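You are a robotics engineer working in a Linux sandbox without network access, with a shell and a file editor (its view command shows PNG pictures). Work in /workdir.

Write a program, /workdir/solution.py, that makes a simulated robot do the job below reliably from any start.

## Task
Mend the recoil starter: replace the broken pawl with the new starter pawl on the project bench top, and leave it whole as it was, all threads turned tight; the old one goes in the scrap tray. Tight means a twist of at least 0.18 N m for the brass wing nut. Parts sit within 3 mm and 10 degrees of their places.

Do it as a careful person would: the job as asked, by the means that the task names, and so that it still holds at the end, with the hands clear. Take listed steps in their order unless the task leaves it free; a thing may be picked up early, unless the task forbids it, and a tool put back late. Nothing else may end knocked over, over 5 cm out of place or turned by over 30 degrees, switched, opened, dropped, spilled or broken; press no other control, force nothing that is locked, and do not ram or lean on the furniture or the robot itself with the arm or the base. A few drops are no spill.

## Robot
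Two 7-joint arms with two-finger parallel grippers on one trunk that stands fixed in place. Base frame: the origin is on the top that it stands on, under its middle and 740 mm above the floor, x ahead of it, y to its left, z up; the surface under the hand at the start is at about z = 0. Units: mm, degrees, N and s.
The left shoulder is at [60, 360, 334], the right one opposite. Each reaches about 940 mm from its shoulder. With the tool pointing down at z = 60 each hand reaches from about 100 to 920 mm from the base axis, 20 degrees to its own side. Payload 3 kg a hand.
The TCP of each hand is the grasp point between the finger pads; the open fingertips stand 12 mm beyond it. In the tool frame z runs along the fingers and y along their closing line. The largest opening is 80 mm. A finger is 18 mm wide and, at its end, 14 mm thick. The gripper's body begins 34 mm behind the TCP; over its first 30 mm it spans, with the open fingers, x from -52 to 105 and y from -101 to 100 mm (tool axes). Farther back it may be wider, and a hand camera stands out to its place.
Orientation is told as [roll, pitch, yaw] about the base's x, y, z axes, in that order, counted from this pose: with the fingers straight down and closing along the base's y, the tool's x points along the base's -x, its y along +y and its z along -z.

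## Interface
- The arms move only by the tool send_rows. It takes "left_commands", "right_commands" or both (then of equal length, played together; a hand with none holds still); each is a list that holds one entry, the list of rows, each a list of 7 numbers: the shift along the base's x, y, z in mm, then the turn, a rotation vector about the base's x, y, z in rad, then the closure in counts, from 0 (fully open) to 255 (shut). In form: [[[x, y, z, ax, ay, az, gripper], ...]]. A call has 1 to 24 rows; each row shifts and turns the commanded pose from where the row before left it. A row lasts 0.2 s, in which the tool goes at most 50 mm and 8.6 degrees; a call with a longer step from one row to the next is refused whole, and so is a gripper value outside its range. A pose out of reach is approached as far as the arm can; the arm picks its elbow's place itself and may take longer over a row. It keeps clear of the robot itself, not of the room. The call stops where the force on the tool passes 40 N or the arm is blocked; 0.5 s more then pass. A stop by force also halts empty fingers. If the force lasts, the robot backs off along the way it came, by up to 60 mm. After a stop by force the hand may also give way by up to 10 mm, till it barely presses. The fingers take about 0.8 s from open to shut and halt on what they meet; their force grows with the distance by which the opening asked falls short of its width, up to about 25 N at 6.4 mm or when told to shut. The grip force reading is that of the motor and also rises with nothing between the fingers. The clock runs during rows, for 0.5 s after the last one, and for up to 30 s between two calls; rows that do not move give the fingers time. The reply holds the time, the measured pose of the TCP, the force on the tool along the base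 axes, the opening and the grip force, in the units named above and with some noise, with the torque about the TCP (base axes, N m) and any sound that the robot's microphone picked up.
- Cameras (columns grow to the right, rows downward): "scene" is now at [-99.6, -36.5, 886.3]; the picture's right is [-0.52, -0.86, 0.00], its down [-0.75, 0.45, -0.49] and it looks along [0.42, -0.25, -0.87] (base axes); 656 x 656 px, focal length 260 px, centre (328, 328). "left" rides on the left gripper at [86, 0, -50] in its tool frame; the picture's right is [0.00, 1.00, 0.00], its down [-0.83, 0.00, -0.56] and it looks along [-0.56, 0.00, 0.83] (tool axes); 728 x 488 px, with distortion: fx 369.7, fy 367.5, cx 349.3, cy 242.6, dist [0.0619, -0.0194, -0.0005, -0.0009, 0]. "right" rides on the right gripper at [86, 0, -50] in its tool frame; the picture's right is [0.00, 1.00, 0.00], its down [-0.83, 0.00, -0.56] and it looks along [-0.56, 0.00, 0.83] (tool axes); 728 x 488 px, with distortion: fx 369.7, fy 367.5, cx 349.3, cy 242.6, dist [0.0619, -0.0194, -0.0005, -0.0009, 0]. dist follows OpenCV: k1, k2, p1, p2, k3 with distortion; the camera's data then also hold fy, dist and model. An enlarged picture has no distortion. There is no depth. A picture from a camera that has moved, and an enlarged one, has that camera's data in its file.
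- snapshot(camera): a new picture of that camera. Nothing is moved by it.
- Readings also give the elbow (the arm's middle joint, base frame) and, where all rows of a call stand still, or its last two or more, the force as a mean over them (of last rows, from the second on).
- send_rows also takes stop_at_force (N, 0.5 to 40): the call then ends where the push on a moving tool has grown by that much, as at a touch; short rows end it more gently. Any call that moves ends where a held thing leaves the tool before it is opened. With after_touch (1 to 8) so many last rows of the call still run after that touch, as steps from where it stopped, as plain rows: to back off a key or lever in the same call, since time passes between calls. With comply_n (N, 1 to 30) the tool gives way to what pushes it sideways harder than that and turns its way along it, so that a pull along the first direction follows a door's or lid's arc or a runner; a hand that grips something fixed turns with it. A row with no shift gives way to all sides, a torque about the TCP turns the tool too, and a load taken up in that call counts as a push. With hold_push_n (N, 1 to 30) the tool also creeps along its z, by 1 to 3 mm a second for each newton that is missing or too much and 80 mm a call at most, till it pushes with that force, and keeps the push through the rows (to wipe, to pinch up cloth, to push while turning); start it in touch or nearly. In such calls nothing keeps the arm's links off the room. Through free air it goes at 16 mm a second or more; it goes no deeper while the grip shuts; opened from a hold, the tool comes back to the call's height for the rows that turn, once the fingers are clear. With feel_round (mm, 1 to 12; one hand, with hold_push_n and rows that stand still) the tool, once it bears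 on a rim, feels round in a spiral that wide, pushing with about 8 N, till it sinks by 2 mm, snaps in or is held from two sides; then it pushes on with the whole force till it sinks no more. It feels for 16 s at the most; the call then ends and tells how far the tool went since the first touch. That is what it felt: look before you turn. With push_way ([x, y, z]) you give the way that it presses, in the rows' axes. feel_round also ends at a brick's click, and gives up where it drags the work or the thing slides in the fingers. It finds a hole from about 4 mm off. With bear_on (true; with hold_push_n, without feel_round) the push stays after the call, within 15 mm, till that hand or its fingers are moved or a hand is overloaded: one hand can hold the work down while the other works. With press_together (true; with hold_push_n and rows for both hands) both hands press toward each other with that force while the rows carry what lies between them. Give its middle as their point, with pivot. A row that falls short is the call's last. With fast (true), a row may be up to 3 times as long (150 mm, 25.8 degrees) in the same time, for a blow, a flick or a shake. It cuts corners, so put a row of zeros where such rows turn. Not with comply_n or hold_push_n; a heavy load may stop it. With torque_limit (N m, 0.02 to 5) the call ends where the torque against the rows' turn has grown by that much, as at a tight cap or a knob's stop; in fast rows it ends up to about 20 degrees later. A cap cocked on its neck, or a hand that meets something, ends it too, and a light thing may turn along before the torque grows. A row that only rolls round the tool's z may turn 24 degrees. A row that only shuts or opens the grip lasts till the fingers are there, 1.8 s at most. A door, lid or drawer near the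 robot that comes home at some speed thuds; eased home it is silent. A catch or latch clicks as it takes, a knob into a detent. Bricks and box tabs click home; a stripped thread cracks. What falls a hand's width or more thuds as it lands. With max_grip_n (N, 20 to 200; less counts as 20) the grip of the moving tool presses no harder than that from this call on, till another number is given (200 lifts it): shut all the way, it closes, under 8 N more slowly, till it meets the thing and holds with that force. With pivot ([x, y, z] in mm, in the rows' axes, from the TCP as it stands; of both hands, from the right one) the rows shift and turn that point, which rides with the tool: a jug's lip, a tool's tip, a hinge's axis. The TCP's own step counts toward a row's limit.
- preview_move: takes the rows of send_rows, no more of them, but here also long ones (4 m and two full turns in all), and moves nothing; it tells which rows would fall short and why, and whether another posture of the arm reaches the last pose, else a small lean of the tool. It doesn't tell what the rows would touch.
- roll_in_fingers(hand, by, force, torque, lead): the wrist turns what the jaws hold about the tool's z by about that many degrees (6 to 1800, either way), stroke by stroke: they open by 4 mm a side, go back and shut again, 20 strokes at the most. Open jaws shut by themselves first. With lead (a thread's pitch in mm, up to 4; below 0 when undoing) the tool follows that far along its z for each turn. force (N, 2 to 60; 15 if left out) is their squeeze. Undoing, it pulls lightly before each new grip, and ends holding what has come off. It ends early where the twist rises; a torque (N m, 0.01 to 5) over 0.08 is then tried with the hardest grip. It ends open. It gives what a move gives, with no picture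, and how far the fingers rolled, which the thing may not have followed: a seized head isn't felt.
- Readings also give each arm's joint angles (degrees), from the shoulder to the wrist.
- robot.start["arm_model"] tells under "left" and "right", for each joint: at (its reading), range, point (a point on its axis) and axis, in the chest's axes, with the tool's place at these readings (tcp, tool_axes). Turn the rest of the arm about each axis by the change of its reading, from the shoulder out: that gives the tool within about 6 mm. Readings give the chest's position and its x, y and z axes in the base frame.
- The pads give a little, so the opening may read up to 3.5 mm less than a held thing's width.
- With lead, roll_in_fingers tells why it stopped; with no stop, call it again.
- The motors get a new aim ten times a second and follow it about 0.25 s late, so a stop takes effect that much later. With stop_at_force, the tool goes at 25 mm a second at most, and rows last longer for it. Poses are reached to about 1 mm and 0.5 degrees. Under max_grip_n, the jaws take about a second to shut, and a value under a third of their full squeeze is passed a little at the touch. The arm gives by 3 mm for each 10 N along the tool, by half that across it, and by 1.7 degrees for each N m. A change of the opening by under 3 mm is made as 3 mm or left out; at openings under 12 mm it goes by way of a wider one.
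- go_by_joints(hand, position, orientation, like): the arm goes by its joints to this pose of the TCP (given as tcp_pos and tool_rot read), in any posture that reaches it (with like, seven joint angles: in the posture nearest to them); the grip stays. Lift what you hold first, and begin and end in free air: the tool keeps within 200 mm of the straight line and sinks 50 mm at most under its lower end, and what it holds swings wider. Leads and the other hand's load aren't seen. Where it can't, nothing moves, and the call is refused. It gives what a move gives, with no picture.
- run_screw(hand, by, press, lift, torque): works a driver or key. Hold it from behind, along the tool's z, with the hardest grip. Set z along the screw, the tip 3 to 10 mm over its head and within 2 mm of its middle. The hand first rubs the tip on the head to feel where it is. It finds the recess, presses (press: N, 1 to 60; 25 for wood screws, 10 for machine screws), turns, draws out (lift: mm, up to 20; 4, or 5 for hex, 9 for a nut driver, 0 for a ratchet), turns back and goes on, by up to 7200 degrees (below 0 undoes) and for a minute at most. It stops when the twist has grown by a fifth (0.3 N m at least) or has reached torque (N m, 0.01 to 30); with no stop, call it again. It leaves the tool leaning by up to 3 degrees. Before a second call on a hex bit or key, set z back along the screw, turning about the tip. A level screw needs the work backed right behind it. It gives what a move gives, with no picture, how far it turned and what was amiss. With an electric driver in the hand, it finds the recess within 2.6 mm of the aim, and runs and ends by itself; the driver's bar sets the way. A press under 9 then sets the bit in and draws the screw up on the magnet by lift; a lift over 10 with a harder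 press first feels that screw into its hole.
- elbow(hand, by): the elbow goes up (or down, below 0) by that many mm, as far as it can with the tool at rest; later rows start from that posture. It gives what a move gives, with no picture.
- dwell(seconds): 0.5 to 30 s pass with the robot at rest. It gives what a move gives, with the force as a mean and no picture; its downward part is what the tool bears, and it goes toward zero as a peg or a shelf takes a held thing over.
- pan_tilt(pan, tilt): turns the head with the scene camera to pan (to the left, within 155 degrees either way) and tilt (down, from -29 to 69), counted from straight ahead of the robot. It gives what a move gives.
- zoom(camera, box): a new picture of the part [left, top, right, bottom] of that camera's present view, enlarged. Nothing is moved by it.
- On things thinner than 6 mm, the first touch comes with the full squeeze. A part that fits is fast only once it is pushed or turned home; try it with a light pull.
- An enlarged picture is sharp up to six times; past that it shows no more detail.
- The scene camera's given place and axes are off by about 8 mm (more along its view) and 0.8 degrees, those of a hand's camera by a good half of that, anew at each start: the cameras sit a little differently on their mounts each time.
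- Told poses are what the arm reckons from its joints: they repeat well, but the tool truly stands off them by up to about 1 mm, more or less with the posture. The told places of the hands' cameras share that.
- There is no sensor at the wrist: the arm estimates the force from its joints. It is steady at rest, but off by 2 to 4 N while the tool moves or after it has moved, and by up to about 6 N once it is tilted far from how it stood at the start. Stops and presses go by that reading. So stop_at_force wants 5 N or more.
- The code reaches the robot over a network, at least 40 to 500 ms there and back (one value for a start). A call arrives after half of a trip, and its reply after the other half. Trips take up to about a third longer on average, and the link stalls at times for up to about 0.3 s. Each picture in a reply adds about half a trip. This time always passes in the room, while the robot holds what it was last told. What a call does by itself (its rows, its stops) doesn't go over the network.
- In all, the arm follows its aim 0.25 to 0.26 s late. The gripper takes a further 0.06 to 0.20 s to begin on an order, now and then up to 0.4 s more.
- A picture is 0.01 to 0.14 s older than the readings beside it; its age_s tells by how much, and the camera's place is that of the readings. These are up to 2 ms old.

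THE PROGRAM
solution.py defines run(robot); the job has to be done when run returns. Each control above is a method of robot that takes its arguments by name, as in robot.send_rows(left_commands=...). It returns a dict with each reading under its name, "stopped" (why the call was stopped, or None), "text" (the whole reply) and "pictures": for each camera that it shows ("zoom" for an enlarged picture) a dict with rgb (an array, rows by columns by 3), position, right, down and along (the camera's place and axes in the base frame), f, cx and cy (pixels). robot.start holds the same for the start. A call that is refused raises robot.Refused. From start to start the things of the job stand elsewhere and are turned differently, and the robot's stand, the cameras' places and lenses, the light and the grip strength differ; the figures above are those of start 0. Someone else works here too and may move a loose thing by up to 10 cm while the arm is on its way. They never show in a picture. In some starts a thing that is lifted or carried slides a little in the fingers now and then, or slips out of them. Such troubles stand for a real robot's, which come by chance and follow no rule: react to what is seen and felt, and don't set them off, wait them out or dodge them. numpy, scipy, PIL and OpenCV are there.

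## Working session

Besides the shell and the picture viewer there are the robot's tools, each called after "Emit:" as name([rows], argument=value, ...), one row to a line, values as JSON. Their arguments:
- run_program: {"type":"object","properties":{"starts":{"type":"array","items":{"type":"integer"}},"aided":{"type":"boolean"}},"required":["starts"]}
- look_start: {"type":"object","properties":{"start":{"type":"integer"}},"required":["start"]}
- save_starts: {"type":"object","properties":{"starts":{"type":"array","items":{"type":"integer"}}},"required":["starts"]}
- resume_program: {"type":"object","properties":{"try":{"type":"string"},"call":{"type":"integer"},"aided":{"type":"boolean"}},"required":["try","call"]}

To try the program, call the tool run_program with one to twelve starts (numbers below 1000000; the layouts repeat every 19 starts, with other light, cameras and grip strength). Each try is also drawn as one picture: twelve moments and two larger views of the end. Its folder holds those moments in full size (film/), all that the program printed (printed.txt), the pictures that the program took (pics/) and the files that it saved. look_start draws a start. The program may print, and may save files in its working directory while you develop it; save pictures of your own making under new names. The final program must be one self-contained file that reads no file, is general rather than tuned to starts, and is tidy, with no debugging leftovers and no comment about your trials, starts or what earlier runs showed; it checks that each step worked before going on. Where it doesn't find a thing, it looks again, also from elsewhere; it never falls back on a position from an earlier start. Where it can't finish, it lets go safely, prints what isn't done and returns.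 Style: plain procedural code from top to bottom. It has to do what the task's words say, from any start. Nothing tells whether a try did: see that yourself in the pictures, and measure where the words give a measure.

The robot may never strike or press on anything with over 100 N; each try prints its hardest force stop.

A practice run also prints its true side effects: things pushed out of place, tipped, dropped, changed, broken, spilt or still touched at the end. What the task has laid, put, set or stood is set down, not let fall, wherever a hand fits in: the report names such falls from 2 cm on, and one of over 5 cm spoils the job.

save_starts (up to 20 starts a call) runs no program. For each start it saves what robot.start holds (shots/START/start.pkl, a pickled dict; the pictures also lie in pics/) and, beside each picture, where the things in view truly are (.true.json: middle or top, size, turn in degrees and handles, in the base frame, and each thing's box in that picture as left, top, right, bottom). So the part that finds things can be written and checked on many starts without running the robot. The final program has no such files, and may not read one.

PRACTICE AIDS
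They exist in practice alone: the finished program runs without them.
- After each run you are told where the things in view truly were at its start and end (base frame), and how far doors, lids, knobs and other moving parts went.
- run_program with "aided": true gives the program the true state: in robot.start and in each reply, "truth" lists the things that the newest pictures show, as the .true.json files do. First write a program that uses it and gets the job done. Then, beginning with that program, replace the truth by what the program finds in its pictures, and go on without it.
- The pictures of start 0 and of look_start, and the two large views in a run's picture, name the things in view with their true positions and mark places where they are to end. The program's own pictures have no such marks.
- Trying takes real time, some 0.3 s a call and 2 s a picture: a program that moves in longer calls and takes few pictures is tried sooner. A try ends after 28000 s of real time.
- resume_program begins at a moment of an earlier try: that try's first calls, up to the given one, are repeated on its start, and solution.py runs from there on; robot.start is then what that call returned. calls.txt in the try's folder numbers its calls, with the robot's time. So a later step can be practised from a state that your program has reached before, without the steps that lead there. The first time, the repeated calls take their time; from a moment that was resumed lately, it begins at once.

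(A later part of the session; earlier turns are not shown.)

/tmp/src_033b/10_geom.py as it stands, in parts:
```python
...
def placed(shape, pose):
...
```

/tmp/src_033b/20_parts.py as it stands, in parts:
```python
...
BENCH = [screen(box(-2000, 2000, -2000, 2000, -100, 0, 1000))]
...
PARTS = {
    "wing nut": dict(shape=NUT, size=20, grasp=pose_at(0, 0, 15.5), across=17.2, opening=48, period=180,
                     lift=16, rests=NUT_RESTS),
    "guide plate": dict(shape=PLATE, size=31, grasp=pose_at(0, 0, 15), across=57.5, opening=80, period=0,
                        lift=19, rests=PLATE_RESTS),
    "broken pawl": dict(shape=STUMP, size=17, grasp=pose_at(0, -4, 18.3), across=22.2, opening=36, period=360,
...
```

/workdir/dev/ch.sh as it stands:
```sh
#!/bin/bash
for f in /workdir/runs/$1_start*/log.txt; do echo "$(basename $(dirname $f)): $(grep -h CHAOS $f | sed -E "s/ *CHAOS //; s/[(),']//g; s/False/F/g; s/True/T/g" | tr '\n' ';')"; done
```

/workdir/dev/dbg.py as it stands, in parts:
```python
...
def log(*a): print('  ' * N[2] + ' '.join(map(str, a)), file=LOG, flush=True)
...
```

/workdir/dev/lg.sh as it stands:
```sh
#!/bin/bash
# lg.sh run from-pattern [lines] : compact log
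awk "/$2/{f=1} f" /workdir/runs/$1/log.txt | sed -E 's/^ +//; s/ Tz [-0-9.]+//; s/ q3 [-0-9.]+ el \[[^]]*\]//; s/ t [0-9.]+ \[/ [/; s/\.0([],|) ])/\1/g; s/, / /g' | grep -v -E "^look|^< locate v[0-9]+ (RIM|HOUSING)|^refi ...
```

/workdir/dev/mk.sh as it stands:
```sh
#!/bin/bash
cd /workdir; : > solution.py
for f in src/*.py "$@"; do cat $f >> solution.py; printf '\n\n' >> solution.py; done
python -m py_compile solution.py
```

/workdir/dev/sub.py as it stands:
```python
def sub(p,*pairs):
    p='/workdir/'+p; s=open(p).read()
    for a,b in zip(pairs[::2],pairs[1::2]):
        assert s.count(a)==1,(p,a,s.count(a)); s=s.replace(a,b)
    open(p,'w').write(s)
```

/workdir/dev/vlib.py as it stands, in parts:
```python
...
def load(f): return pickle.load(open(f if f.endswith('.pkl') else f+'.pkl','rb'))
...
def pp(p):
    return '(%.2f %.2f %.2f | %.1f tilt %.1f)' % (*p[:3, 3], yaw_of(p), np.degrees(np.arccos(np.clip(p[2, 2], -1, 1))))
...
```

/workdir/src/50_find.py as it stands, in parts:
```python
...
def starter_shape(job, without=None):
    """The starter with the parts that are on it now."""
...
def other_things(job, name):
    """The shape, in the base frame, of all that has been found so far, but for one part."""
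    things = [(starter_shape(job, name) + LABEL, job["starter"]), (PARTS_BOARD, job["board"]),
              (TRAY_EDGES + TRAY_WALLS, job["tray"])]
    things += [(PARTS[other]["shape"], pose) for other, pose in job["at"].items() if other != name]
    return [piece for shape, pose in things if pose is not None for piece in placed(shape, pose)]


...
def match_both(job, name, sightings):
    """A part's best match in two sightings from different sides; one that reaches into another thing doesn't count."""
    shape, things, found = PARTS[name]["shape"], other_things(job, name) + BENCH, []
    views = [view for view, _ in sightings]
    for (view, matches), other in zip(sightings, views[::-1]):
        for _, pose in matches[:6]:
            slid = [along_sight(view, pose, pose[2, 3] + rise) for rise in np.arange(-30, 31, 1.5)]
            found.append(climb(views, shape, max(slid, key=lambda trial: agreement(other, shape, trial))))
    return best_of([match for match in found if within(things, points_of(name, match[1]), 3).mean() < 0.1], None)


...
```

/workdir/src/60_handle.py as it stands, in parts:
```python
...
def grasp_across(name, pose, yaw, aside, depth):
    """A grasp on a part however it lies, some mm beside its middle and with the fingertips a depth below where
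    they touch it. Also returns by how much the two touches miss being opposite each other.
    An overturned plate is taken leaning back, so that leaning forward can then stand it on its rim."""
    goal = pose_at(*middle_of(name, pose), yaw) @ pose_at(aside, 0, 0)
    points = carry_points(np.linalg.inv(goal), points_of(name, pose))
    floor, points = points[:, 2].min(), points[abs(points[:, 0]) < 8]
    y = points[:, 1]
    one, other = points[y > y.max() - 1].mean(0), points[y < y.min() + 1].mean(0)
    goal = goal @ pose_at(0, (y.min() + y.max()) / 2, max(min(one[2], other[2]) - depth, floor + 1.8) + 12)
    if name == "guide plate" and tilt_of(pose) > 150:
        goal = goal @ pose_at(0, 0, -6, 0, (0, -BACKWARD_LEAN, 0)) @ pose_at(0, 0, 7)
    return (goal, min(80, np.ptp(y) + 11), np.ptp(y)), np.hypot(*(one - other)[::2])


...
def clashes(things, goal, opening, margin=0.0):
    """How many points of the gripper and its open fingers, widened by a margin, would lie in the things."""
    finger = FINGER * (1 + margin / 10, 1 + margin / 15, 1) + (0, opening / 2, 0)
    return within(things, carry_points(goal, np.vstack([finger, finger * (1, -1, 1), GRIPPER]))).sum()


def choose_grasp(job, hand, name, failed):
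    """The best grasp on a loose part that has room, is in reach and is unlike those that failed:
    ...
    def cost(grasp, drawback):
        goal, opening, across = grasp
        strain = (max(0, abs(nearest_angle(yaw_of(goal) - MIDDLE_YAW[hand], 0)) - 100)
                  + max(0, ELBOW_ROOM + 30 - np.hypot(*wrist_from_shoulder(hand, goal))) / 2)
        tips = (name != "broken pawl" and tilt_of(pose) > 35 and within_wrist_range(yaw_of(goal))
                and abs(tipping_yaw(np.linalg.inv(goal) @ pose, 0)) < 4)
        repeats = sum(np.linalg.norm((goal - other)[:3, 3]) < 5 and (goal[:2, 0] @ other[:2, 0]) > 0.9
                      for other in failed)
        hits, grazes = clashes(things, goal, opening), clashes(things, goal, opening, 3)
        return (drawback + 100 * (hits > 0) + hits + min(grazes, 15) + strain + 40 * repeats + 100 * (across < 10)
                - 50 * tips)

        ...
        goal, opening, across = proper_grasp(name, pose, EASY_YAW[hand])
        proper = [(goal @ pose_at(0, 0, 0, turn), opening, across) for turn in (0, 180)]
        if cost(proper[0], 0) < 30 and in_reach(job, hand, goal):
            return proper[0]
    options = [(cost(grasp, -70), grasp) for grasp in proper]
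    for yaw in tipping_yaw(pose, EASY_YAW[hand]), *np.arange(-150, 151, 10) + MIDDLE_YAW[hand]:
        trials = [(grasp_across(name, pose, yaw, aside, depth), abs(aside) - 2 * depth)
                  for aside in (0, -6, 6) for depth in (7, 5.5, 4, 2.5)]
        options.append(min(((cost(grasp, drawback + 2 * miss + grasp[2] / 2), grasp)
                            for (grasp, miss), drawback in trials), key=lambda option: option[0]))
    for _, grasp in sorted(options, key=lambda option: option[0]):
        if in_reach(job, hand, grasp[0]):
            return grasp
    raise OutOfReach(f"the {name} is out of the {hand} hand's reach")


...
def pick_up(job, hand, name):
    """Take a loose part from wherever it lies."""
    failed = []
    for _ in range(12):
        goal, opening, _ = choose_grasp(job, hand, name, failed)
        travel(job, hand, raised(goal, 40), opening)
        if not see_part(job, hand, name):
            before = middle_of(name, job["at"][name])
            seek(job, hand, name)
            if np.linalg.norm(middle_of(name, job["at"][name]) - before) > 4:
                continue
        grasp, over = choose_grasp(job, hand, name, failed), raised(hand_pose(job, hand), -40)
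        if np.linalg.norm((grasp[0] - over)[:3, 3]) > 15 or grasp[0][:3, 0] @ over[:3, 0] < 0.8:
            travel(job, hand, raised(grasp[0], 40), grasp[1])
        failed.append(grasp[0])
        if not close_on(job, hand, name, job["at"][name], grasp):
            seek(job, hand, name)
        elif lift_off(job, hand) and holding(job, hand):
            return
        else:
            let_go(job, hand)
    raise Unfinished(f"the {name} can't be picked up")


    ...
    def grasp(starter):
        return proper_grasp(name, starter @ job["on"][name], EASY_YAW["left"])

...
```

Emit:
run_program(starts=[0,1,10,16], aided=true)

```text
start 0: the program ran to its end; ended at 2034 s after 885 calls; force stops 0; side effects: none; picture: runs/034_start0/film.png
truly, at the start (base frame, mm): recoil starter middle [277.0, -308.0, 44.0], turned -21.0 degrees; guide plate middle [257.0, -300.0, 68.0], turned -21.0 degrees; starter pawl middle [169.0, -102.0, 18.0], turned -44.0 degrees; scrap tray inside top [485.0, -452.0, 4.0], turned -55.0 degrees; leaflet middle [663.0, -190.0, 133.0], turned -57.0 degrees; scrap tray middle [485.0, -452.0, 15.0], turned -55.0 degrees
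truly, at the end (base frame, mm): recoil starter middle [296.0, -303.0, 44.0], turned -23.0 degrees; starter pawl middle [247.0, -282.0, 55.0], turned 157.0 degrees; guide plate middle [276.0, -294.0, 68.0], turned -132.0 degrees; brass wing nut middle [276.0, -294.0, 83.0], turned 162.0 degrees; broken pawl middle [491.0, -451.0, 9.0], turned 0.0 degrees; scrap tray inside top [485.0, -452.0, 4.0], turned -55.0 degrees; scrap tray middle [485.0, -452.0, 15.0], turned -55.0 degrees; leaflet middle [663.0, -190.0, 133.0], turned -57.0 degrees
The wing nut is tight, at about 0.41 N m.
Done: the new pawl is in, the starter is closed and the broken pawl lies in the scrap tray.

start 1: the program ran to its end; ended at 1123 s after 593 calls; force stops 0; side effects: none; picture: runs/034_start1/film.png
truly, at the start (base frame, mm): recoil starter middle [368.0, -237.0, 44.0], turned -74.0 degrees; starter pawl middle [353.0, -187.0, 55.0], turned 106.0 degrees; guide plate middle [362.0, -216.0, 68.0], turned -74.0 degrees; starter pawl middle [168.0, -109.0, 18.0], turned -48.0 degrees; brass wing nut middle [362.0, -216.0, 83.0], turned -74.0 degrees; scrap tray inside top [507.0, -456.0, 4.0], turned -44.0 degrees; leaflet middle [663.0, -147.0, 133.0], turned -43.0 degrees; scrap tray middle [507.0, -456.0, 15.0], turned -44.0 degrees
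truly, at the end (base frame, mm): recoil starter middle [367.0, -238.0, 44.0], turned -74.0 degrees; starter pawl middle [352.0, -187.0, 55.0], turned 106.0 degrees; guide plate middle [361.0, -217.0, 68.0], turned -178.0 degrees; brass wing nut middle [361.0, -217.0, 83.0], turned 114.0 degrees; broken pawl middle [508.0, -455.0, 10.0], turned -16.0 degrees; scrap tray inside top [507.0, -454.0, 4.0], turned -44.0 degrees; scrap tray middle [507.0, -454.0, 15.0], turned -44.0 degrees; leaflet middle [663.0, -147.0, 133.0], turned -43.0 degrees
The wing nut is tight, at about 0.49 N m.
Done: the new pawl is in, the starter is closed and the broken pawl lies in the scrap tray.

start 10: the program ran to its end; ended at 1061 s after 234 calls; force stops 0; side effects: none; picture: runs/034_start10/film.png
truly, at the start (base frame, mm): recoil starter middle [279.0, -302.0, 44.0], turned -64.0 degrees; starter pawl middle [256.0, -254.0, 55.0], turned 116.0 degrees; guide plate middle [269.0, -282.0, 68.0], turned -64.0 degrees; starter pawl middle [165.0, -101.0, 18.0], turned -42.0 degrees; brass wing nut middle [269.0, -282.0, 83.0], turned -64.0 degrees; scrap tray inside top [501.0, -435.0, 4.0], turned -33.0 degrees; leaflet middle [652.0, -148.0, 133.0], turned -37.0 degrees; scrap tray middle [501.0, -435.0, 15.0], turned -33.0 degrees
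truly, at the end (base frame, mm): recoil starter middle [278.0, -302.0, 44.0], turned -64.0 degrees; starter pawl middle [255.0, -255.0, 55.0], turned 116.0 degrees; guide plate middle [269.0, -282.0, 68.0], turned -64.0 degrees; starter pawl middle [157.0, -94.0, 18.0], turned -41.0 degrees; brass wing nut middle [195.0, -143.0, 9.0], turned -130.0 degrees; scrap tray inside top [501.0, -435.0, 4.0], turned -33.0 degrees; parts board middle [150.0, -96.0, 6.0], turned -41.0 degrees
Stopped, as the wing nut can't be found. Not done: open the starter, swap the pawl, close the starter, scrap the broken pawl.

start 16: the program ran to its end; ended at 1423 s after 586 calls; force stops 0; side effects: none; picture: runs/034_start16/film.png
truly, at the start (base frame, mm): recoil starter middle [442.0, -257.0, 44.0], turned -36.0 degrees; starter pawl middle [399.0, -226.0, 55.0], turned 144.0 degrees; guide plate middle [424.0, -244.0, 68.0], turned -36.0 degrees; starter pawl middle [195.0, -161.0, 18.0], turned -35.0 degrees; broken pawl middle [447.0, -265.0, 55.0], turned -36.0 degrees; scrap tray inside top [560.0, -486.0, 4.0], turned -30.0 degrees; leaflet middle [683.0, -167.0, 133.0], turned -49.0 degrees; scrap tray middle [560.0, -486.0, 15.0], turned -30.0 degrees
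truly, at the end (base frame, mm): recoil starter middle [443.0, -257.0, 44.0], turned -37.0 degrees; starter pawl middle [400.0, -225.0, 55.0], turned 143.0 degrees; guide plate middle [425.0, -244.0, 68.0], turned -121.0 degrees; starter pawl middle [450.0, -262.0, 55.0], turned -37.0 degrees; brass wing nut middle [425.0, -244.0, 83.0], turned 144.0 degrees; broken pawl middle [559.0, -486.0, 9.0], turned 0.0 degrees; scrap tray inside top [560.0, -486.0, 4.0], turned -30.0 degrees; scrap tray middle [560.0, -486.0, 15.0], turned -30.0 degrees; leaflet middle [683.0, -167.0, 133.0], turned -49.0 degrees
The wing nut is tight, at about 0.51 N m.
Done: the new pawl is in, the starter is closed and the broken pawl lies in the scrap tray.
```

```bash
cd /workdir && dev/ch.sh 034; dev/lg.sh 034_start10 "CHAOS" 90 190
```

```text
034_start0: wing nut F F r 43;guide plate F F r 169;broken pawl F F r 154;new pawl T F r 154;guide plate T F r 50;wing nut T F r 93;
034_start1: wing nut F F r 95;guide plate F F r 43;new pawl T F r 41;
034_start10: wing nut F F r 84;
034_start16: wing nut F F r 164;guide plate F F r 104;guide plate T F r 40;broken pawl F T r 151;
CHAOS ('wing nut' False False) r 84
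send#107 l 2 [275 -190.8 113.6] [0.1 0.1 -52.4] F [0.1 0.4 -0.3] w 26.2 
TRUTH brass wing nut [223 -143 9] -125 90
send#108 l 1 [275 -190.8 113.5] [0.1 0.1 -52.4] F [0.2 0.3 -0.3] w 0 
> let_go left
send#109 l 1 [275 -190.8 113.5] [0.1 0.1 -52.4] F [0.2 0.3 -0.2] w 47.7 
send#110 l 3 [275.2 -190.3 148.8] [-0.3 -0.2 -52.4] F [1.1 0.6 -1.4] w 47.7 
> seek left wing nut
< in_reach left (266.5 -172.7 190|-65 t0) = True 
send#112 l 5 [265.8 -173.1 190.1] [0.2 0.2 -65.1] F [0.7 0.2 -1.3] w 79.7 
< match_part v31 wing nut (261.2 -245.4 55.4|-14.2 t0.5) = [0.43 (262.1 -246.9 57.5|-178.4 t90)]
< match_part v32 wing nut (280.9 -350.1 55|-133.6 t3.5) = [0.45 (301.9 -348.8 61.7|91.4 t120)]
< match_part v33 wing nut (274.9 -190.8 98.9|-52.5 t0.3) = [0.21 (312.2 -211.6 63.3|-50.5 t90)]
< match_part v34 wing nut (231.3 -147.1 13.6|-122.7 t91.1) = [0.80 (231.2 -148.3 8.5|-124.6 t89.2)]
< in_reach left (294.9 -192.5 190|175 t0) = True 
send#119 l 19 [294.7 -192.4 189.9] [-0.2 0.1 175] F [0.1 1.6 -0.9] w 79.7 
< match_part v36 wing nut (231.2 -148.3 8.5|-124.6 t89.2) = [0.82 (230.1 -148.4 8.6|-125.9 t89.2)]
< match_both ['v34' 'v36'] wing nut = [0.80 (231.1 -148.3 9.6|-124.7 t90.3)]
< seek  = None (231.1 -148.3 9.6|-124.7 t90.3)
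< set_down  = False 
> pick_up left wing nut
< in_reach left (224.2 -143.5 14.5|-34.6 t0) = True 
< choose_grasp left wing nut [] = [(224.2 -143.5 14.5|-34.6 t0) 46.50 35.50] 
send#124 l 25 [225.3 -143.9 53.8] [0 -0.2 -34.3] F [0.1 -0.4 0.6] w 46.7 
< locate v37 NUT (231.1 -148.3 9.6|-124.7 t90.3) 12 30 = [0.84 (230.5 -147.4 9.5|-124.9 t90.3)] 
< see_part  = True (230.5 -147.4 9.5|-124.9 t90.3)
< in_reach left (226.1 -148.4 14.4|-50 t0) = True 
< choose_grasp left wing nut [] = [(226.1 -148.4 14.4|-50 t0) 45.04 34.04] 
> close_on left wing nut (230.5 -147.4 9.5|-124.9 t90.3) [(226.1 -148.4 14.4|-50 t0) 45.04 34.04]
send#127 l 4 [225.4 -149.2 38.6] [0.2 -0.2 -50.2] F [-0.3 1.3 -0.7] w 46.7 
send#128 l 6 [226.5 -148.8 38.7] [0.1 0.3 -50.1] F [1.5 1 0.3] w 46.7 
send#129 l 19 [226.5 -148.3 14.4] [0.1 0.3 -50.1] F [0.2 -0.2 0.1] w 46.7 
< lower left 14.37 = 0.03 
send#130 l 1 [226.6 -148.4 14.6] [0.1 0.3 -50.1] F [0.4 -0.1 1.1] w 32.3 
TRUTH brass wing nut [222 -140 9] -124 87
send#131 l 1 [226.6 -148.3 14.1] [-0.4 0.2 -50.1] F [0.3 0.3 0.6] w 16.7 
TRUTH brass wing nut [216 -136 9] -141 89
send#132 l 1 [226.5 -148.3 14] [0.1 0.3 -50.1] F [0 -0.6 0.5] w 44.7 
TRUTH brass wing nut [207 -145 9] -145 88
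send#133 l 3 [226.5 -148.6 44.1] [0.1 0.3 -50.1] F [-0.3 1.9 -1] w 44.7 
< close_on  = False 
> seek left wing nut
< in_reach left (222.1 -129.3 190|-65 t0) = True 
send#135 l 8 [221.9 -128.9 189.9] [-0.2 -0.2 -64.8] F [-0.6 1.2 -0.5] w 79.7 
< match_part v39 wing nut (316 -331.5 54.7|-151.6 t0.8) = [0.29 (329 -331.2 61.7|33.3 t120)]
< match_part v40 wing nut (282.6 -296.8 6|-160 t2.7) = [0.44 (251.4 -240.8 53.3|-121.6 t30)]
< match_part v41 wing nut (230.5 -147.4 9.5|-124.9 t90.3) = [0.68 (213 -151 10.2|36.5 t88.6)]
< match_part v42 wing nut (211.7 -149.7 13.9|-146.1 t88.3) = [0.76 (213.2 -151.7 8.6|-143.2 t89.2)]
< in_reach left (250.4 -149.2 190|175 t0) = True 
send#142 l 21 [250.6 -149 189.4] [-0.2 0 175] F [-1.4 0.3 -1.3] w 79.7 
send#143 l 2 [251 -149 210.4] [-0.1 0.1 175] F [-0.8 0.2 -0.1] w 79.7 
> set_elbow left
> go_by_joints left [251.00 -149.00 210.40] [-0.10 0.10 175.00] [48.19 10.00 21.30 140.00 -17.04 50.00]
< go_by_joints  = True 
send#145 l 4 [250.8 -149 189.5] [0 0.1 175] F [0.1 1 0.8] w 79.7 
< match_part v44 wing nut (213.2 -151.7 8.6|-143.2 t89.2) = [0.80 (212.3 -151.6 8.7|-143.7 t89.2)]
< match_both ['v42' 'v44'] wing nut = [0.79 (212.8 -151.5 9.4|-144.3 t88.8)]
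< seek  = None (212.8 -151.5 9.4|-144.3 t88.8)
< in_reach left (213.7 -147.2 14.6|-40 t0) = True 
< choose_grasp left wing nut [(226.1 -148.4 14.4|-50 t0)] = [(213.7 -147.2 14.6|-40 t0) 45.38 34.38] 
send#150 l 26 [213 -146.9 55.3] [-0.3 -0.1 -40] F [-0.2 -0.4 0.7] w 45.7 
< locate v45 NUT (212.8 -151.5 9.4|-144.3 t88.8) 12 30 = [0.64 (212.9 -151.4 9.2|-142.7 t88.8)] 
< see_part  = True (212.9 -151.4 9.2|-142.7 t88.8)
< in_reach left (213.6 -147.3 14.4|-40 t0) = True 
< choose_grasp left wing nut [(226.1 -148.4 14.4|-50 t0)] = [(213.6 -147.3 14.4|-40 t0) 45.19 34.19] 
> close_on left wing nut (212.9 -151.4 9.2|-142.7 t88.8) [(213.6 -147.3 14.4|-40 t0) 45.19 34.19]
send#153 l 3 [213.2 -147.7 38.3] [0.2 0 -40] F [-1 0.8 -0.1] w 45.7 
send#154 l 19 [213.1 -147.7 13.3] [0.2 0 -40] F [-0.6 0.6 0.1] w 45.7 
< lower left 14.37 = -1.07 
send#155 l 1 [213.1 -147.7 13.5] [0.2 0 -40] F [-0.4 0.6 0.3] w 32.3 
TRUTH brass wing nut [204 -144 10] -152 92
send#156 l 1 [213.2 -147.7 13.5] [0.2 0 -40] F [-0.6 0.4 0.3] w 16.8 
TRUTH starter pawl [157 -94 18] -41 0
TRUTH brass wing nut [200 -137 10] -129 90
TRUTH parts board [150 -96 6] -41 0
send#157 l 1 [213.2 -147.7 13.4] [0.2 0 -40] F [-0.5 0.5 0.1] w 44.8 
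TRUTH starter pawl [255 -255 55] 116 0
TRUTH brass wing nut [195 -143 9] -130 90
send#158 l 3 [213.1 -147 44.2] [0.2 0 -40] F [1.6 0.6 -0.6] w 44.8 
< close_on  = False 
> seek left wing nut
< in_reach left (204.5 -133.2 190|-65 t0) = True 
send#160 l 9 [204.1 -133.7 189.2] [0 0 -65.2] F [-0.2 0.4 -1.2] w 79.8 
< match_part v47 wing nut (286.2 -294.9 6.3|-163.5 t4.2) = [0.46 (262.2 -247.3 57.6|-177.8 t90)]
< match_part v48 wing nut (212.9 -151.4 9.2|-142.7 t88.8) = [0.79 (202.9 -148.9 8.6|-130.4 t89.2)]
< in_reach left (232.9 -153.1 190|175 t0) = True 
send#165 l 19 [233.3 -152.7 190.7] [0 -0.1 175.2] F [-0.4 1.1 -0.6] w 79.8 
< match_part v50 wing nut (202.9 -148.9 8.6|-130.4 t89.2) = [0.79 (202.1 -148.8 8.7|-129.8 t89.2)]
< match_both ['v48' 'v50'] wing nut = [0.00 None]
< match_part v51 wing nut (262.2 -247.3 57.6|-177.8 t90) = [0.35 (263.4 -250 57.6|6.4 t89.2)]
```

```bash
cd /workdir && python - <<'P'
exec(open('dev/sub.py').read())
sub('src/50_find.py',
'''    """A part's best match in two sightings from different sides; one that reaches into another thing doesn't count."""
    shape, things, found = PARTS[name]["shape"], other_things(job, name) + BENCH, []
''','''    """A part's best match in two sightings from different sides; one that reaches into the starter doesn't count."""
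    shape, things, found = PARTS[name]["shape"], placed(starter_shape(job, name), job["starter"]) + BENCH, []
''')
sub('src/60_handle.py',
'''    they touch it. Also returns by how much the two touches miss being opposite each other.
''','''    they touch it. Also returns its flaw: how far the touches miss being opposite each other, or lie on a wedge.
''',
'''    return (goal, min(80, np.ptp(y) + 11), np.ptp(y)), np.hypot(*(one - other)[::2])
''','''    wedge = np.ptp(y) - np.ptp(y[abs(points[:, 0]) < 5])
    return (goal, min(80, np.ptp(y) + 11), np.ptp(y)), np.hypot(*(one - other)[::2]) + 4 * wedge
''',
'''drawback + 2 * miss + grasp[2] / 2), grasp)
                            for (grasp, miss), drawback''','''drawback + 2 * flaw + grasp[2] / 2), grasp)
                            for (grasp, flaw), drawback''',
'''                      for other in failed)''','''                      for other in (pose @ held for held in failed))''',
'''        failed.append(grasp[0])''','''        failed.append(np.linalg.inv(job["at"][name]) @ grasp[0])''')
P
cat > dev/q13.py <<'P'
exec(open('dev/vlib.py').read())
job=load('runs/034_start10/state_open_the_starter')
d=load('runs/034_start10/v038'); job.update(d['job'])
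print(pp(job['board']), {k:pp(v) for k,v in job['at'].items()})
in_reach=lambda *a: True
name='wing nut'; pose=job['at'][name]
g=choose_grasp(job,'left',name,[]); print(pp(g[0]),g[1:], pp(np.linalg.inv(pose)@g[0]))
things=other_things(job,name)+BENCH
for yaw in -34.9,-124.9,-50,-20:
  for aside in -9,-6,0,6,9:
    g,f=grasp_across(name,pose,yaw,aside,5.5); print(yaw,aside,pp(g[0]),'%.1f flaw %.1f'%(g[2],f),clashes(things,g[0],g[1]),clashes(things,g[0],g[1],3))
P
python dev/q13.py
```

```text
(160.86 -105.36 0.00 | -42.0 tilt 0.0) {'new pawl': '(165.93 -100.44 12.85 | -41.8 tilt 1.0)', 'wing nut': '(230.50 -147.44 9.49 | -124.9 tilt 90.3)'}
(222.60 -143.54 14.37 | -50.0 tilt 0.0) (np.float64(47.15964174460359), np.float64(36.15964174460359)) (3.11 4.03 8.69 | -23.9 tilt 90.3)
-34.9 -9 (216.24 -137.53 14.37 | -34.9 tilt 0.0) 35.5 flaw 11.9 29 45
-34.9 -6 (218.70 -139.25 14.37 | -34.9 tilt 0.0) 35.5 flaw 11.8 20 28
-34.9 0 (223.63 -142.68 14.37 | -34.9 tilt 0.0) 35.5 flaw 11.5 11 15
-34.9 6 (228.55 -146.11 14.37 | -34.9 tilt 0.0) 35.5 flaw 28.7 13 13
-34.9 9 (231.01 -147.82 14.37 | -34.9 tilt 0.0) 31.4 flaw 27.3 18 18
-124.9 -9 (228.28 -134.94 14.37 | -124.9 tilt 0.0) 18.0 flaw 10.9 85 85
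-124.9 -6 (226.56 -137.40 14.37 | -124.9 tilt 0.0) 18.1 flaw 22.2 87 87
-124.9 0 (225.94 -144.28 15.94 | -124.9 tilt 0.0) 11.2 flaw 1.7 36 42
-124.9 6 (219.69 -147.24 16.12 | -124.9 tilt 0.0) 18.1 flaw 22.1 62 64
-124.9 9 (217.98 -149.70 15.89 | -124.9 tilt 0.0) 18.1 flaw 10.8 62 64
-50 -9 (216.81 -136.64 14.37 | -50.0 tilt 0.0) 36.2 flaw 12.0 30 42
-50 -6 (218.74 -138.94 14.37 | -50.0 tilt 0.0) 36.2 flaw 11.8 20 24
-50 0 (222.60 -143.54 14.37 | -50.0 tilt 0.0) 36.2 flaw 13.0 0 10
-50 6 (226.13 -148.41 14.37 | -50.0 tilt 0.0) 34.0 flaw 18.8 0 0
-50 9 (227.82 -150.90 14.37 | -50.0 tilt 0.0) 31.8 flaw 28.1 7 7
-20 -9 (215.62 -138.36 14.37 | -20.0 tilt 0.0) 36.1 flaw 12.1 70 64
-20 -6 (218.44 -139.39 14.37 | -20.0 tilt 0.0) 36.1 flaw 11.8 59 55
-20 0 (224.08 -141.44 14.37 | -20.0 tilt 0.0) 36.1 flaw 13.1 43 47
-20 6 (229.87 -143.07 14.37 | -20.0 tilt 0.0) 34.0 flaw 18.9 32 36
-20 9 (232.80 -143.78 14.37 | -20.0 tilt 0.0) 31.7 flaw 28.2 31 33
```

```bash
cd /workdir && dev/mk.sh dev/dbg.py
```

```text
(no output)
```

Emit:
run_program(starts=[38,39,40,41,42,43,44,45,46,47,48,49])

```text
start 38: the program ran to its end; ended at 747 s after 380 calls; force stops 0; side effects: none; picture: runs/035_start38/film.png
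truly, at the start (base frame, mm): recoil starter middle [277.0, -308.0, 44.0], turned -21.0 degrees; guide plate middle [257.0, -300.0, 68.0], turned -21.0 degrees; brass wing nut middle [257.0, -300.0, 83.0], turned -21.0 degrees; broken pawl middle [285.0, -315.0, 55.0], turned -21.0 degrees; scrap tray inside top [485.0, -452.0, 4.0], turned -55.0 degrees; leaflet middle [663.0, -190.0, 133.0], turned -57.0 degrees; scrap tray middle [485.0, -452.0, 15.0], turned -55.0 degrees
truly, at the end (base frame, mm): recoil starter middle [295.0, -304.0, 44.0], turned -22.0 degrees; starter pawl middle [246.0, -283.0, 55.0], turned 158.0 degrees; guide plate middle [274.0, -296.0, 68.0], turned -19.0 degrees; brass wing nut middle [275.0, -295.0, 83.0], turned 162.0 degrees; broken pawl middle [483.0, -451.0, 10.0], turned -90.0 degrees; scrap tray inside top [485.0, -452.0, 4.0], turned -55.0 degrees; scrap tray middle [485.0, -452.0, 15.0], turned -55.0 degrees; leaflet middle [663.0, -190.0, 133.0], turned -57.0 degrees
The wing nut is tight, at about 0.49 N m.
Done: the new pawl is in, the starter is closed and the broken pawl lies in the scrap tray.

start 39: the program ran to its end; ended at 1069 s after 507 calls; force stops 0; side effects: none; picture: runs/035_start39/film.png
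truly, at the start (base frame, mm): recoil starter middle [368.0, -237.0, 44.0], turned -74.0 degrees; starter pawl middle [353.0, -187.0, 55.0], turned 106.0 degrees; guide plate middle [362.0, -216.0, 68.0], turned -74.0 degrees; starter pawl middle [168.0, -109.0, 18.0], turned -48.0 degrees; brass wing nut middle [362.0, -216.0, 83.0], turned -74.0 degrees; broken pawl middle [367.0, -247.0, 55.0], turned -74.0 degrees; scrap tray inside top [507.0, -456.0, 4.0], turned -44.0 degrees; leaflet middle [663.0, -147.0, 133.0], turned -43.0 degrees; scrap tray middle [507.0, -456.0, 15.0], turned -44.0 degrees; parts board middle [164.0, -113.0, 6.0], turned -48.0 degrees
truly, at the end (base frame, mm): recoil starter middle [369.0, -237.0, 44.0], turned -74.0 degrees; starter pawl middle [354.0, -186.0, 55.0], turned 106.0 degrees; guide plate middle [362.0, -216.0, 68.0], turned -69.0 degrees; brass wing nut middle [363.0, -216.0, 83.0], turned 113.0 degrees; broken pawl middle [507.0, -456.0, 10.0], turned -17.0 degrees; scrap tray inside top [507.0, -456.0, 4.0], turned -44.0 degrees; scrap tray middle [507.0, -456.0, 15.0], turned -44.0 degrees; leaflet middle [663.0, -147.0, 133.0], turned -43.0 degrees
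The wing nut is tight, at about 0.53 N m.
Done: the new pawl is in, the starter is closed and the broken pawl lies in the scrap tray.

start 40: the program ran to its end; ended at 736 s after 406 calls; force stops 0; side effects: none; picture: runs/035_start40/film.png
truly, at the start (base frame, mm): recoil starter middle [391.0, -205.0, 44.0], turned -68.0 degrees; starter pawl middle [371.0, -156.0, 55.0], turned 112.0 degrees; guide plate middle [383.0, -185.0, 68.0], turned -68.0 degrees; starter pawl middle [152.0, -124.0, 18.0], turned -66.0 degrees; brass wing nut middle [383.0, -185.0, 83.0], turned -68.0 degrees; scrap tray inside top [493.0, -466.0, 4.0], turned -44.0 degrees; leaflet middle [636.0, -113.0, 133.0], turned -45.0 degrees; scrap tray middle [493.0, -466.0, 15.0], turned -44.0 degrees
truly, at the end (base frame, mm): recoil starter middle [392.0, -201.0, 44.0], turned -69.0 degrees; starter pawl middle [372.0, -152.0, 55.0], turned 111.0 degrees; guide plate middle [384.0, -181.0, 68.0], turned -70.0 degrees; brass wing nut middle [384.0, -181.0, 83.0], turned -62.0 degrees; broken pawl middle [486.0, -467.0, 10.0], turned -90.0 degrees; scrap tray inside top [493.0, -466.0, 4.0], turned -44.0 degrees; scrap tray middle [493.0, -466.0, 15.0], turned -44.0 degrees; leaflet middle [636.0, -113.0, 133.0], turned -45.0 degrees
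The wing nut is tight, at about 0.50 N m.
Done: the new pawl is in, the starter is closed and the broken pawl lies in the scrap tray.

start 41: the program ran to its end; ended at 691 s after 376 calls; force stops 0; side effects: none; picture: runs/035_start41/film.png
truly, at the start (base frame, mm): recoil starter middle [295.0, -317.0, 44.0], turned -68.0 degrees; starter pawl middle [275.0, -268.0, 55.0], turned 112.0 degrees; guide plate middle [287.0, -297.0, 68.0], turned -68.0 degrees; starter pawl middle [146.0, -118.0, 18.0], turned -43.0 degrees; brass wing nut middle [287.0, -297.0, 83.0], turned -68.0 degrees; scrap tray inside top [516.0, -455.0, 4.0], turned -41.0 degrees; scrap tray middle [516.0, -455.0, 15.0], turned -41.0 degrees; leaflet middle [694.0, -171.0, 133.0], turned -40.0 degrees; parts board middle [142.0, -123.0, 6.0], turned -43.0 degrees
truly, at the end (base frame, mm): recoil starter middle [295.0, -316.0, 44.0], turned -68.0 degrees; starter pawl middle [275.0, -267.0, 55.0], turned 112.0 degrees; guide plate middle [287.0, -296.0, 68.0], turned -70.0 degrees; brass wing nut middle [287.0, -296.0, 83.0], turned -59.0 degrees; broken pawl middle [515.0, -454.0, 10.0], turned -165.0 degrees; scrap tray inside top [516.0, -455.0, 4.0], turned -41.0 degrees; scrap tray middle [516.0, -455.0, 15.0], turned -41.0 degrees; leaflet middle [694.0, -171.0, 133.0], turned -40.0 degrees
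The wing nut is tight, at about 0.35 N m.
Done: the new pawl is in, the starter is closed and the broken pawl lies in the scrap tray.

start 42: the program ran to its end; ended at 693 s after 378 calls; force stops 0; side effects: none; picture: runs/035_start42/film.png
truly, at the start (base frame, mm): recoil starter middle [385.0, -194.0, 44.0], turned -42.0 degrees; starter pawl middle [345.0, -158.0, 55.0], turned 138.0 degrees; guide plate middle [368.0, -179.0, 68.0], turned -42.0 degrees; starter pawl middle [185.0, -107.0, 18.0], turned -35.0 degrees; brass wing nut middle [368.0, -179.0, 83.0], turned -42.0 degrees; broken pawl middle [389.0, -203.0, 55.0], turned -42.0 degrees; scrap tray inside top [486.0, -448.0, 4.0], turned -41.0 degrees; leaflet middle [677.0, -175.0, 133.0], turned -42.0 degrees; scrap tray middle [486.0, -448.0, 15.0], turned -41.0 degrees
truly, at the end (base frame, mm): recoil starter middle [384.0, -194.0, 44.0], turned -42.0 degrees; starter pawl middle [345.0, -159.0, 55.0], turned 138.0 degrees; guide plate middle [368.0, -179.0, 68.0], turned -40.0 degrees; brass wing nut middle [368.0, -179.0, 83.0], turned 142.0 degrees; broken pawl middle [486.0, -447.0, 10.0], turned -90.0 degrees; scrap tray inside top [486.0, -448.0, 4.0], turned -41.0 degrees; scrap tray middle [486.0, -448.0, 15.0], turned -41.0 degrees; leaflet middle [677.0, -175.0, 133.0], turned -42.0 degrees
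The wing nut is tight, at about 0.55 N m.
Done: the new pawl is in, the starter is closed and the broken pawl lies in the scrap tray.

start 43: the program ran to its end; ended at 808 s after 382 calls; force stops 0; side effects: none; picture: runs/035_start43/film.png
truly, at the start (base frame, mm): recoil starter middle [347.0, -327.0, 44.0], turned -72.0 degrees; starter pawl middle [331.0, -276.0, 55.0], turned 108.0 degrees; guide plate middle [340.0, -306.0, 68.0], turned -72.0 degrees; starter pawl middle [205.0, -129.0, 18.0], turned -45.0 degrees; brass wing nut middle [340.0, -306.0, 83.0], turned -72.0 degrees; broken pawl middle [346.0, -337.0, 55.0], turned -72.0 degrees; scrap tray inside top [547.0, -489.0, 4.0], turned -14.0 degrees; leaflet middle [720.0, -208.0, 133.0], turned -43.0 degrees; scrap tray middle [547.0, -489.0, 15.0], turned -14.0 degrees
truly, at the end (base frame, mm): recoil starter middle [346.0, -326.0, 44.0], turned -73.0 degrees; starter pawl middle [330.0, -276.0, 55.0], turned 107.0 degrees; guide plate middle [340.0, -305.0, 68.0], turned -70.0 degrees; brass wing nut middle [340.0, -305.0, 83.0], turned -67.0 degrees; broken pawl middle [547.0, -489.0, 10.0], turned 164.0 degrees; scrap tray inside top [547.0, -489.0, 4.0], turned -14.0 degrees; scrap tray middle [547.0, -489.0, 15.0], turned -14.0 degrees; leaflet middle [720.0, -208.0, 133.0], turned -43.0 degrees
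The wing nut is tight, at about 0.30 N m.
Done: the new pawl is in, the starter is closed and the broken pawl lies in the scrap tray.

start 44: the program ran to its end; ended at 693 s after 381 calls; force stops 0; side effects: none; picture: runs/035_start44/film.png
truly, at the start (base frame, mm): recoil starter middle [386.0, -236.0, 44.0], turned -47.0 degrees; guide plate middle [371.0, -220.0, 68.0], turned -47.0 degrees; starter pawl middle [183.0, -133.0, 18.0], turned -51.0 degrees; broken pawl middle [390.0, -245.0, 55.0], turned -47.0 degrees; scrap tray inside top [493.0, -468.0, 4.0], turned -60.0 degrees; leaflet middle [613.0, -133.0, 133.0], turned -50.0 degrees; scrap tray middle [493.0, -468.0, 15.0], turned -60.0 degrees; parts board middle [179.0, -137.0, 6.0], turned -51.0 degrees
truly, at the end (base frame, mm): recoil starter middle [386.0, -235.0, 44.0], turned -47.0 degrees; starter pawl middle [350.0, -197.0, 55.0], turned 133.0 degrees; guide plate middle [372.0, -220.0, 68.0], turned -47.0 degrees; brass wing nut middle [371.0, -219.0, 83.0], turned 140.0 degrees; broken pawl middle [493.0, -468.0, 10.0], turned -90.0 degrees; scrap tray inside top [493.0, -468.0, 4.0], turned -60.0 degrees; scrap tray middle [493.0, -468.0, 15.0], turned -60.0 degrees; leaflet middle [613.0, -133.0, 133.0], turned -50.0 degrees
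The wing nut is tight, at about 0.38 N m.
Done: the new pawl is in, the starter is closed and the broken pawl lies in the scrap tray.

start 45: the program ran to its end; ended at 874 s after 429 calls; force stops 0; side effects: none; picture: runs/035_start45/film.png
truly, at the start (base frame, mm): recoil starter middle [380.0, -254.0, 44.0], turned -44.0 degrees; starter pawl middle [342.0, -217.0, 55.0], turned 136.0 degrees; guide plate middle [364.0, -239.0, 68.0], turned -44.0 degrees; starter pawl middle [182.0, -112.0, 18.0], turned -43.0 degrees; brass wing nut middle [364.0, -239.0, 83.0], turned -44.0 degrees; broken pawl middle [383.0, -263.0, 55.0], turned -44.0 degrees; scrap tray inside top [511.0, -451.0, 4.0], turned -20.0 degrees; leaflet middle [705.0, -197.0, 133.0], turned -46.0 degrees; scrap tray middle [511.0, -451.0, 15.0], turned -20.0 degrees
truly, at the end (base frame, mm): recoil starter middle [379.0, -254.0, 44.0], turned -45.0 degrees; starter pawl middle [342.0, -217.0, 55.0], turned 135.0 degrees; guide plate middle [363.0, -239.0, 68.0], turned -43.0 degrees; starter pawl middle [385.0, -261.0, 55.0], turned -46.0 degrees; brass wing nut middle [364.0, -239.0, 83.0], turned 142.0 degrees; broken pawl middle [511.0, -452.0, 9.0], turned 0.0 degrees; scrap tray inside top [511.0, -451.0, 4.0], turned -20.0 degrees; scrap tray middle [511.0, -451.0, 15.0], turned -20.0 degrees; leaflet middle [705.0, -197.0, 133.0], turned -46.0 degrees
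The wing nut is tight, at about 0.34 N m.
Done: the new pawl is in, the starter is closed and the broken pawl lies in the scrap tray.

start 46: the program ran to its end; ended at 716 s after 380 calls; force stops 0; side effects: none; picture: runs/035_start46/film.png
truly, at the start (base frame, mm): recoil starter middle [383.0, -215.0, 44.0], turned -28.0 degrees; starter pawl middle [336.0, -190.0, 55.0], turned 152.0 degrees; guide plate middle [363.0, -205.0, 68.0], turned -28.0 degrees; starter pawl middle [174.0, -113.0, 18.0], turned -36.0 degrees; brass wing nut middle [363.0, -205.0, 83.0], turned -28.0 degrees; broken pawl middle [389.0, -223.0, 55.0], turned -28.0 degrees; scrap tray inside top [492.0, -447.0, 4.0], turned -35.0 degrees; leaflet middle [636.0, -121.0, 133.0], turned -42.0 degrees; scrap tray middle [492.0, -447.0, 15.0], turned -35.0 degrees
truly, at the end (base frame, mm): recoil starter middle [382.0, -215.0, 44.0], turned -28.0 degrees; starter pawl middle [336.0, -190.0, 55.0], turned 152.0 degrees; guide plate middle [363.0, -205.0, 68.0], turned -28.0 degrees; brass wing nut middle [363.0, -204.0, 83.0], turned 162.0 degrees; broken pawl middle [484.0, -447.0, 10.0], turned -90.0 degrees; scrap tray inside top [492.0, -447.0, 4.0], turned -35.0 degrees; scrap tray middle [492.0, -447.0, 15.0], turned -35.0 degrees; leaflet middle [636.0, -121.0, 133.0], turned -42.0 degrees
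The wing nut is tight, at about 0.49 N m.
Done: the new pawl is in, the starter is closed and the broken pawl lies in the scrap tray.

start 47: the program ran to its end; ended at 796 s after 403 calls; force stops 0; side effects: none; picture: runs/035_start47/film.png
truly, at the start (base frame, mm): recoil starter middle [319.0, -314.0, 44.0], turned -52.0 degrees; starter pawl middle [286.0, -273.0, 55.0], turned 128.0 degrees; guide plate middle [305.0, -297.0, 68.0], turned -52.0 degrees; starter pawl middle [214.0, -134.0, 18.0], turned -38.0 degrees; brass wing nut middle [305.0, -297.0, 83.0], turned -52.0 degrees; broken pawl middle [321.0, -324.0, 55.0], turned -52.0 degrees; scrap tray inside top [501.0, -452.0, 4.0], turned -54.0 degrees; leaflet middle [602.0, -121.0, 133.0], turned -52.0 degrees; scrap tray middle [501.0, -452.0, 15.0], turned -54.0 degrees; parts board middle [210.0, -138.0, 6.0], turned -38.0 degrees
truly, at the end (base frame, mm): recoil starter middle [318.0, -314.0, 44.0], turned -52.0 degrees; starter pawl middle [285.0, -272.0, 55.0], turned 128.0 degrees; guide plate middle [304.0, -297.0, 68.0], turned -24.0 degrees; brass wing nut middle [305.0, -296.0, 83.0], turned 127.0 degrees; broken pawl middle [497.0, -455.0, 10.0], turned -90.0 degrees; scrap tray inside top [501.0, -452.0, 4.0], turned -54.0 degrees; scrap tray middle [501.0, -452.0, 15.0], turned -54.0 degrees; leaflet middle [602.0, -121.0, 133.0], turned -52.0 degrees
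The wing nut is tight, at about 0.45 N m.
Done: the new pawl is in, the starter is closed and the broken pawl lies in the scrap tray.

start 48: the program ran to its end; ended at 994 s after 449 calls; force stops 0; side effects: none; picture: runs/035_start48/film.png
truly, at the start (base frame, mm): recoil starter middle [279.0, -302.0, 44.0], turned -64.0 degrees; starter pawl middle [256.0, -254.0, 55.0], turned 116.0 degrees; guide plate middle [269.0, -282.0, 68.0], turned -64.0 degrees; starter pawl middle [165.0, -101.0, 18.0], turned -42.0 degrees; brass wing nut middle [269.0, -282.0, 83.0], turned -64.0 degrees; broken pawl middle [279.0, -312.0, 55.0], turned -64.0 degrees; scrap tray inside top [501.0, -435.0, 4.0], turned -33.0 degrees; leaflet middle [652.0, -148.0, 133.0], turned -37.0 degrees; scrap tray middle [501.0, -435.0, 15.0], turned -33.0 degrees; parts board middle [161.0, -105.0, 6.0], turned -42.0 degrees
truly, at the end (base frame, mm): recoil starter middle [278.0, -303.0, 44.0], turned -65.0 degrees; starter pawl middle [255.0, -255.0, 55.0], turned 115.0 degrees; guide plate middle [269.0, -283.0, 68.0], turned -66.0 degrees; brass wing nut middle [268.0, -283.0, 83.0], turned -60.0 degrees; broken pawl middle [501.0, -436.0, 10.0], turned 90.0 degrees; scrap tray inside top [501.0, -435.0, 4.0], turned -33.0 degrees; scrap tray middle [501.0, -435.0, 15.0], turned -33.0 degrees; leaflet middle [652.0, -148.0, 133.0], turned -37.0 degrees
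The wing nut is tight, at about 0.48 N m.
Done: the new pawl is in, the starter is closed and the broken pawl lies in the scrap tray.

start 49: the program ran to its end; ended at 719 s after 406 calls; force stops 0; side effects: none; picture: runs/035_start49/film.png
truly, at the start (base frame, mm): recoil starter middle [420.0, -196.0, 44.0], turned -51.0 degrees; starter pawl middle [386.0, -155.0, 55.0], turned 129.0 degrees; guide plate middle [406.0, -179.0, 68.0], turned -51.0 degrees; starter pawl middle [148.0, -121.0, 18.0], turned -51.0 degrees; brass wing nut middle [406.0, -179.0, 83.0], turned -51.0 degrees; broken pawl middle [422.0, -205.0, 55.0], turned -51.0 degrees; scrap tray inside top [506.0, -456.0, 4.0], turned -70.0 degrees; scrap tray middle [506.0, -456.0, 15.0], turned -70.0 degrees; leaflet middle [636.0, -113.0, 133.0], turned -45.0 degrees; parts board middle [143.0, -125.0, 6.0], turned -51.0 degrees
truly, at the end (base frame, mm): recoil starter middle [419.0, -193.0, 44.0], turned -51.0 degrees; starter pawl middle [386.0, -151.0, 55.0], turned 129.0 degrees; guide plate middle [405.0, -176.0, 68.0], turned -97.0 degrees; brass wing nut middle [405.0, -175.0, 83.0], turned 120.0 degrees; broken pawl middle [501.0, -456.0, 10.0], turned -90.0 degrees; scrap tray inside top [506.0, -456.0, 4.0], turned -70.0 degrees; scrap tray middle [506.0, -456.0, 15.0], turned -70.0 degrees; leaflet middle [636.0, -113.0, 133.0], turned -45.0 degrees
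The wing nut is tight, at about 0.52 N m.
Done: the new pawl is in, the starter is closed and the broken pawl lies in the scrap tray.
```

```bash
cd /workdir && for s in 38 41 43 44 45 46; do echo "== $s"; python - <<P
import re
L=open('runs/035_start$s/log.txt').read().split('\n')
i=max(k for k,l in enumerate(L) if '> wind_till_tight' in l)
out=[]
for l in L[i:i+60]:
    m=re.search(r'send#\d+ l \d+ t [\d.]+ \[(.*?)\] \[(.*?)\].* Tz ([-\d.]+) w ([\d.]+)',l)
    if m: out.append('%s:%s'%(round(eval(m[2])[2]),m[3])+('(open)' if float(m[4])>30 else ''))
    if '< see_nut' in l: out.append(l.strip()); break
print(' '.join(out[-16:]))
P
done; grep -c "> seek" runs/035_start*/log.txt | tr '\n' ' '; grep -h "!!" runs/035_start*/log.txt | sed -E 's/.*!! //; s/[-0-9.]+/N/g' | cut -c1-110 | sort | uniq -c | sort -rn | head -20
```

```text
== 38
-14:-0.07 -20:0.05 -26:-0.14 -32:-0.04 -37:0.11 -43:-0.04 -49:0.21 -55:0.42 -56:-0.18(open) < see_nut  = 73.54 (0.0 0.0 73.5|-175.7 t0.0)
== 41
-24:0.13 -30:0.1 -36:0.04 -42:0.04 -48:0.09 -54:0.06 -60:0.24 -66:0.38 -72:0.25 -78:0.01 -84:0.19 -90:0.28 -96:0.52 -96:0.05(open) < see_nut  = 73.59 (0.0 0.0 73.6|8.9 t0.0)
== 43
-26:0.12 -32:-0.05 -38:0.18 -44:0.16 -50:0.1 -56:0.0 -62:0.17 -68:0.2 -74:0.23 -80:0.17 -86:0.28 -92:0.27 -97:0.36 -103:0.46 -104:0.11(open) < see_nut  = 73.73 (0.0 0.0 73.7|6.1 t0.0)
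== 44
-18:-0.04 -24:-0.11 -30:-0.06 -36:0.2 -42:0.0 -48:-0.01 -54:-0.14 -60:-0.01 -65:0.18 -71:0.3 -77:0.46 -78:0.0(open) < see_nut  = 73.50 (0.0 0.0 73.5|-172.7 t0.0)
== 45
-20:0.13 -27:0.12 -32:0.09 -38:0.25 -44:0.12 -50:0.21 -56:0.35 -62:0.05 -68:0.38 -74:0.49 -74:0.09(open) < see_nut  = 73.58 (0.0 0.0 73.6|-172.2 t0.0)
== 46
-14:0.12 -20:0.23 -26:0.15 -32:0.05 -38:0.2 -44:0.24 -49:0.38 -55:0.55 -56:-0.03(open) < see_nut  = 73.53 (0.0 0.0 73.5|-170.3 t0.0)
runs/035_start38/log.txt:1 runs/035_start39/log.txt:6 runs/035_start40/log.txt:3 runs/035_start41/log.txt:1 runs/035_start42/log.txt:1 runs/035_start43/log.txt:1 runs/035_start44/log.txt:1 runs/035_start45/log.txt:4 runs/035_start46/log.txt:2 runs/035_start47/log.txt:4 runs/035_start48/log.txt:3 runs/035_start49/log.txt:3     135 stopped in row N (left hand): the force on the tool changed by as much as was asked; the commanded pose now li
     33 stopped in row N (right hand): the force on the tool changed by as much as was asked; the commanded pose now l
      4 stopped in row N (left hand): the held thing left the tool; the commanded pose is now the measured one
      3 stopped in row N (right hand): the held thing left the tool; the commanded pose is now the measured one
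```

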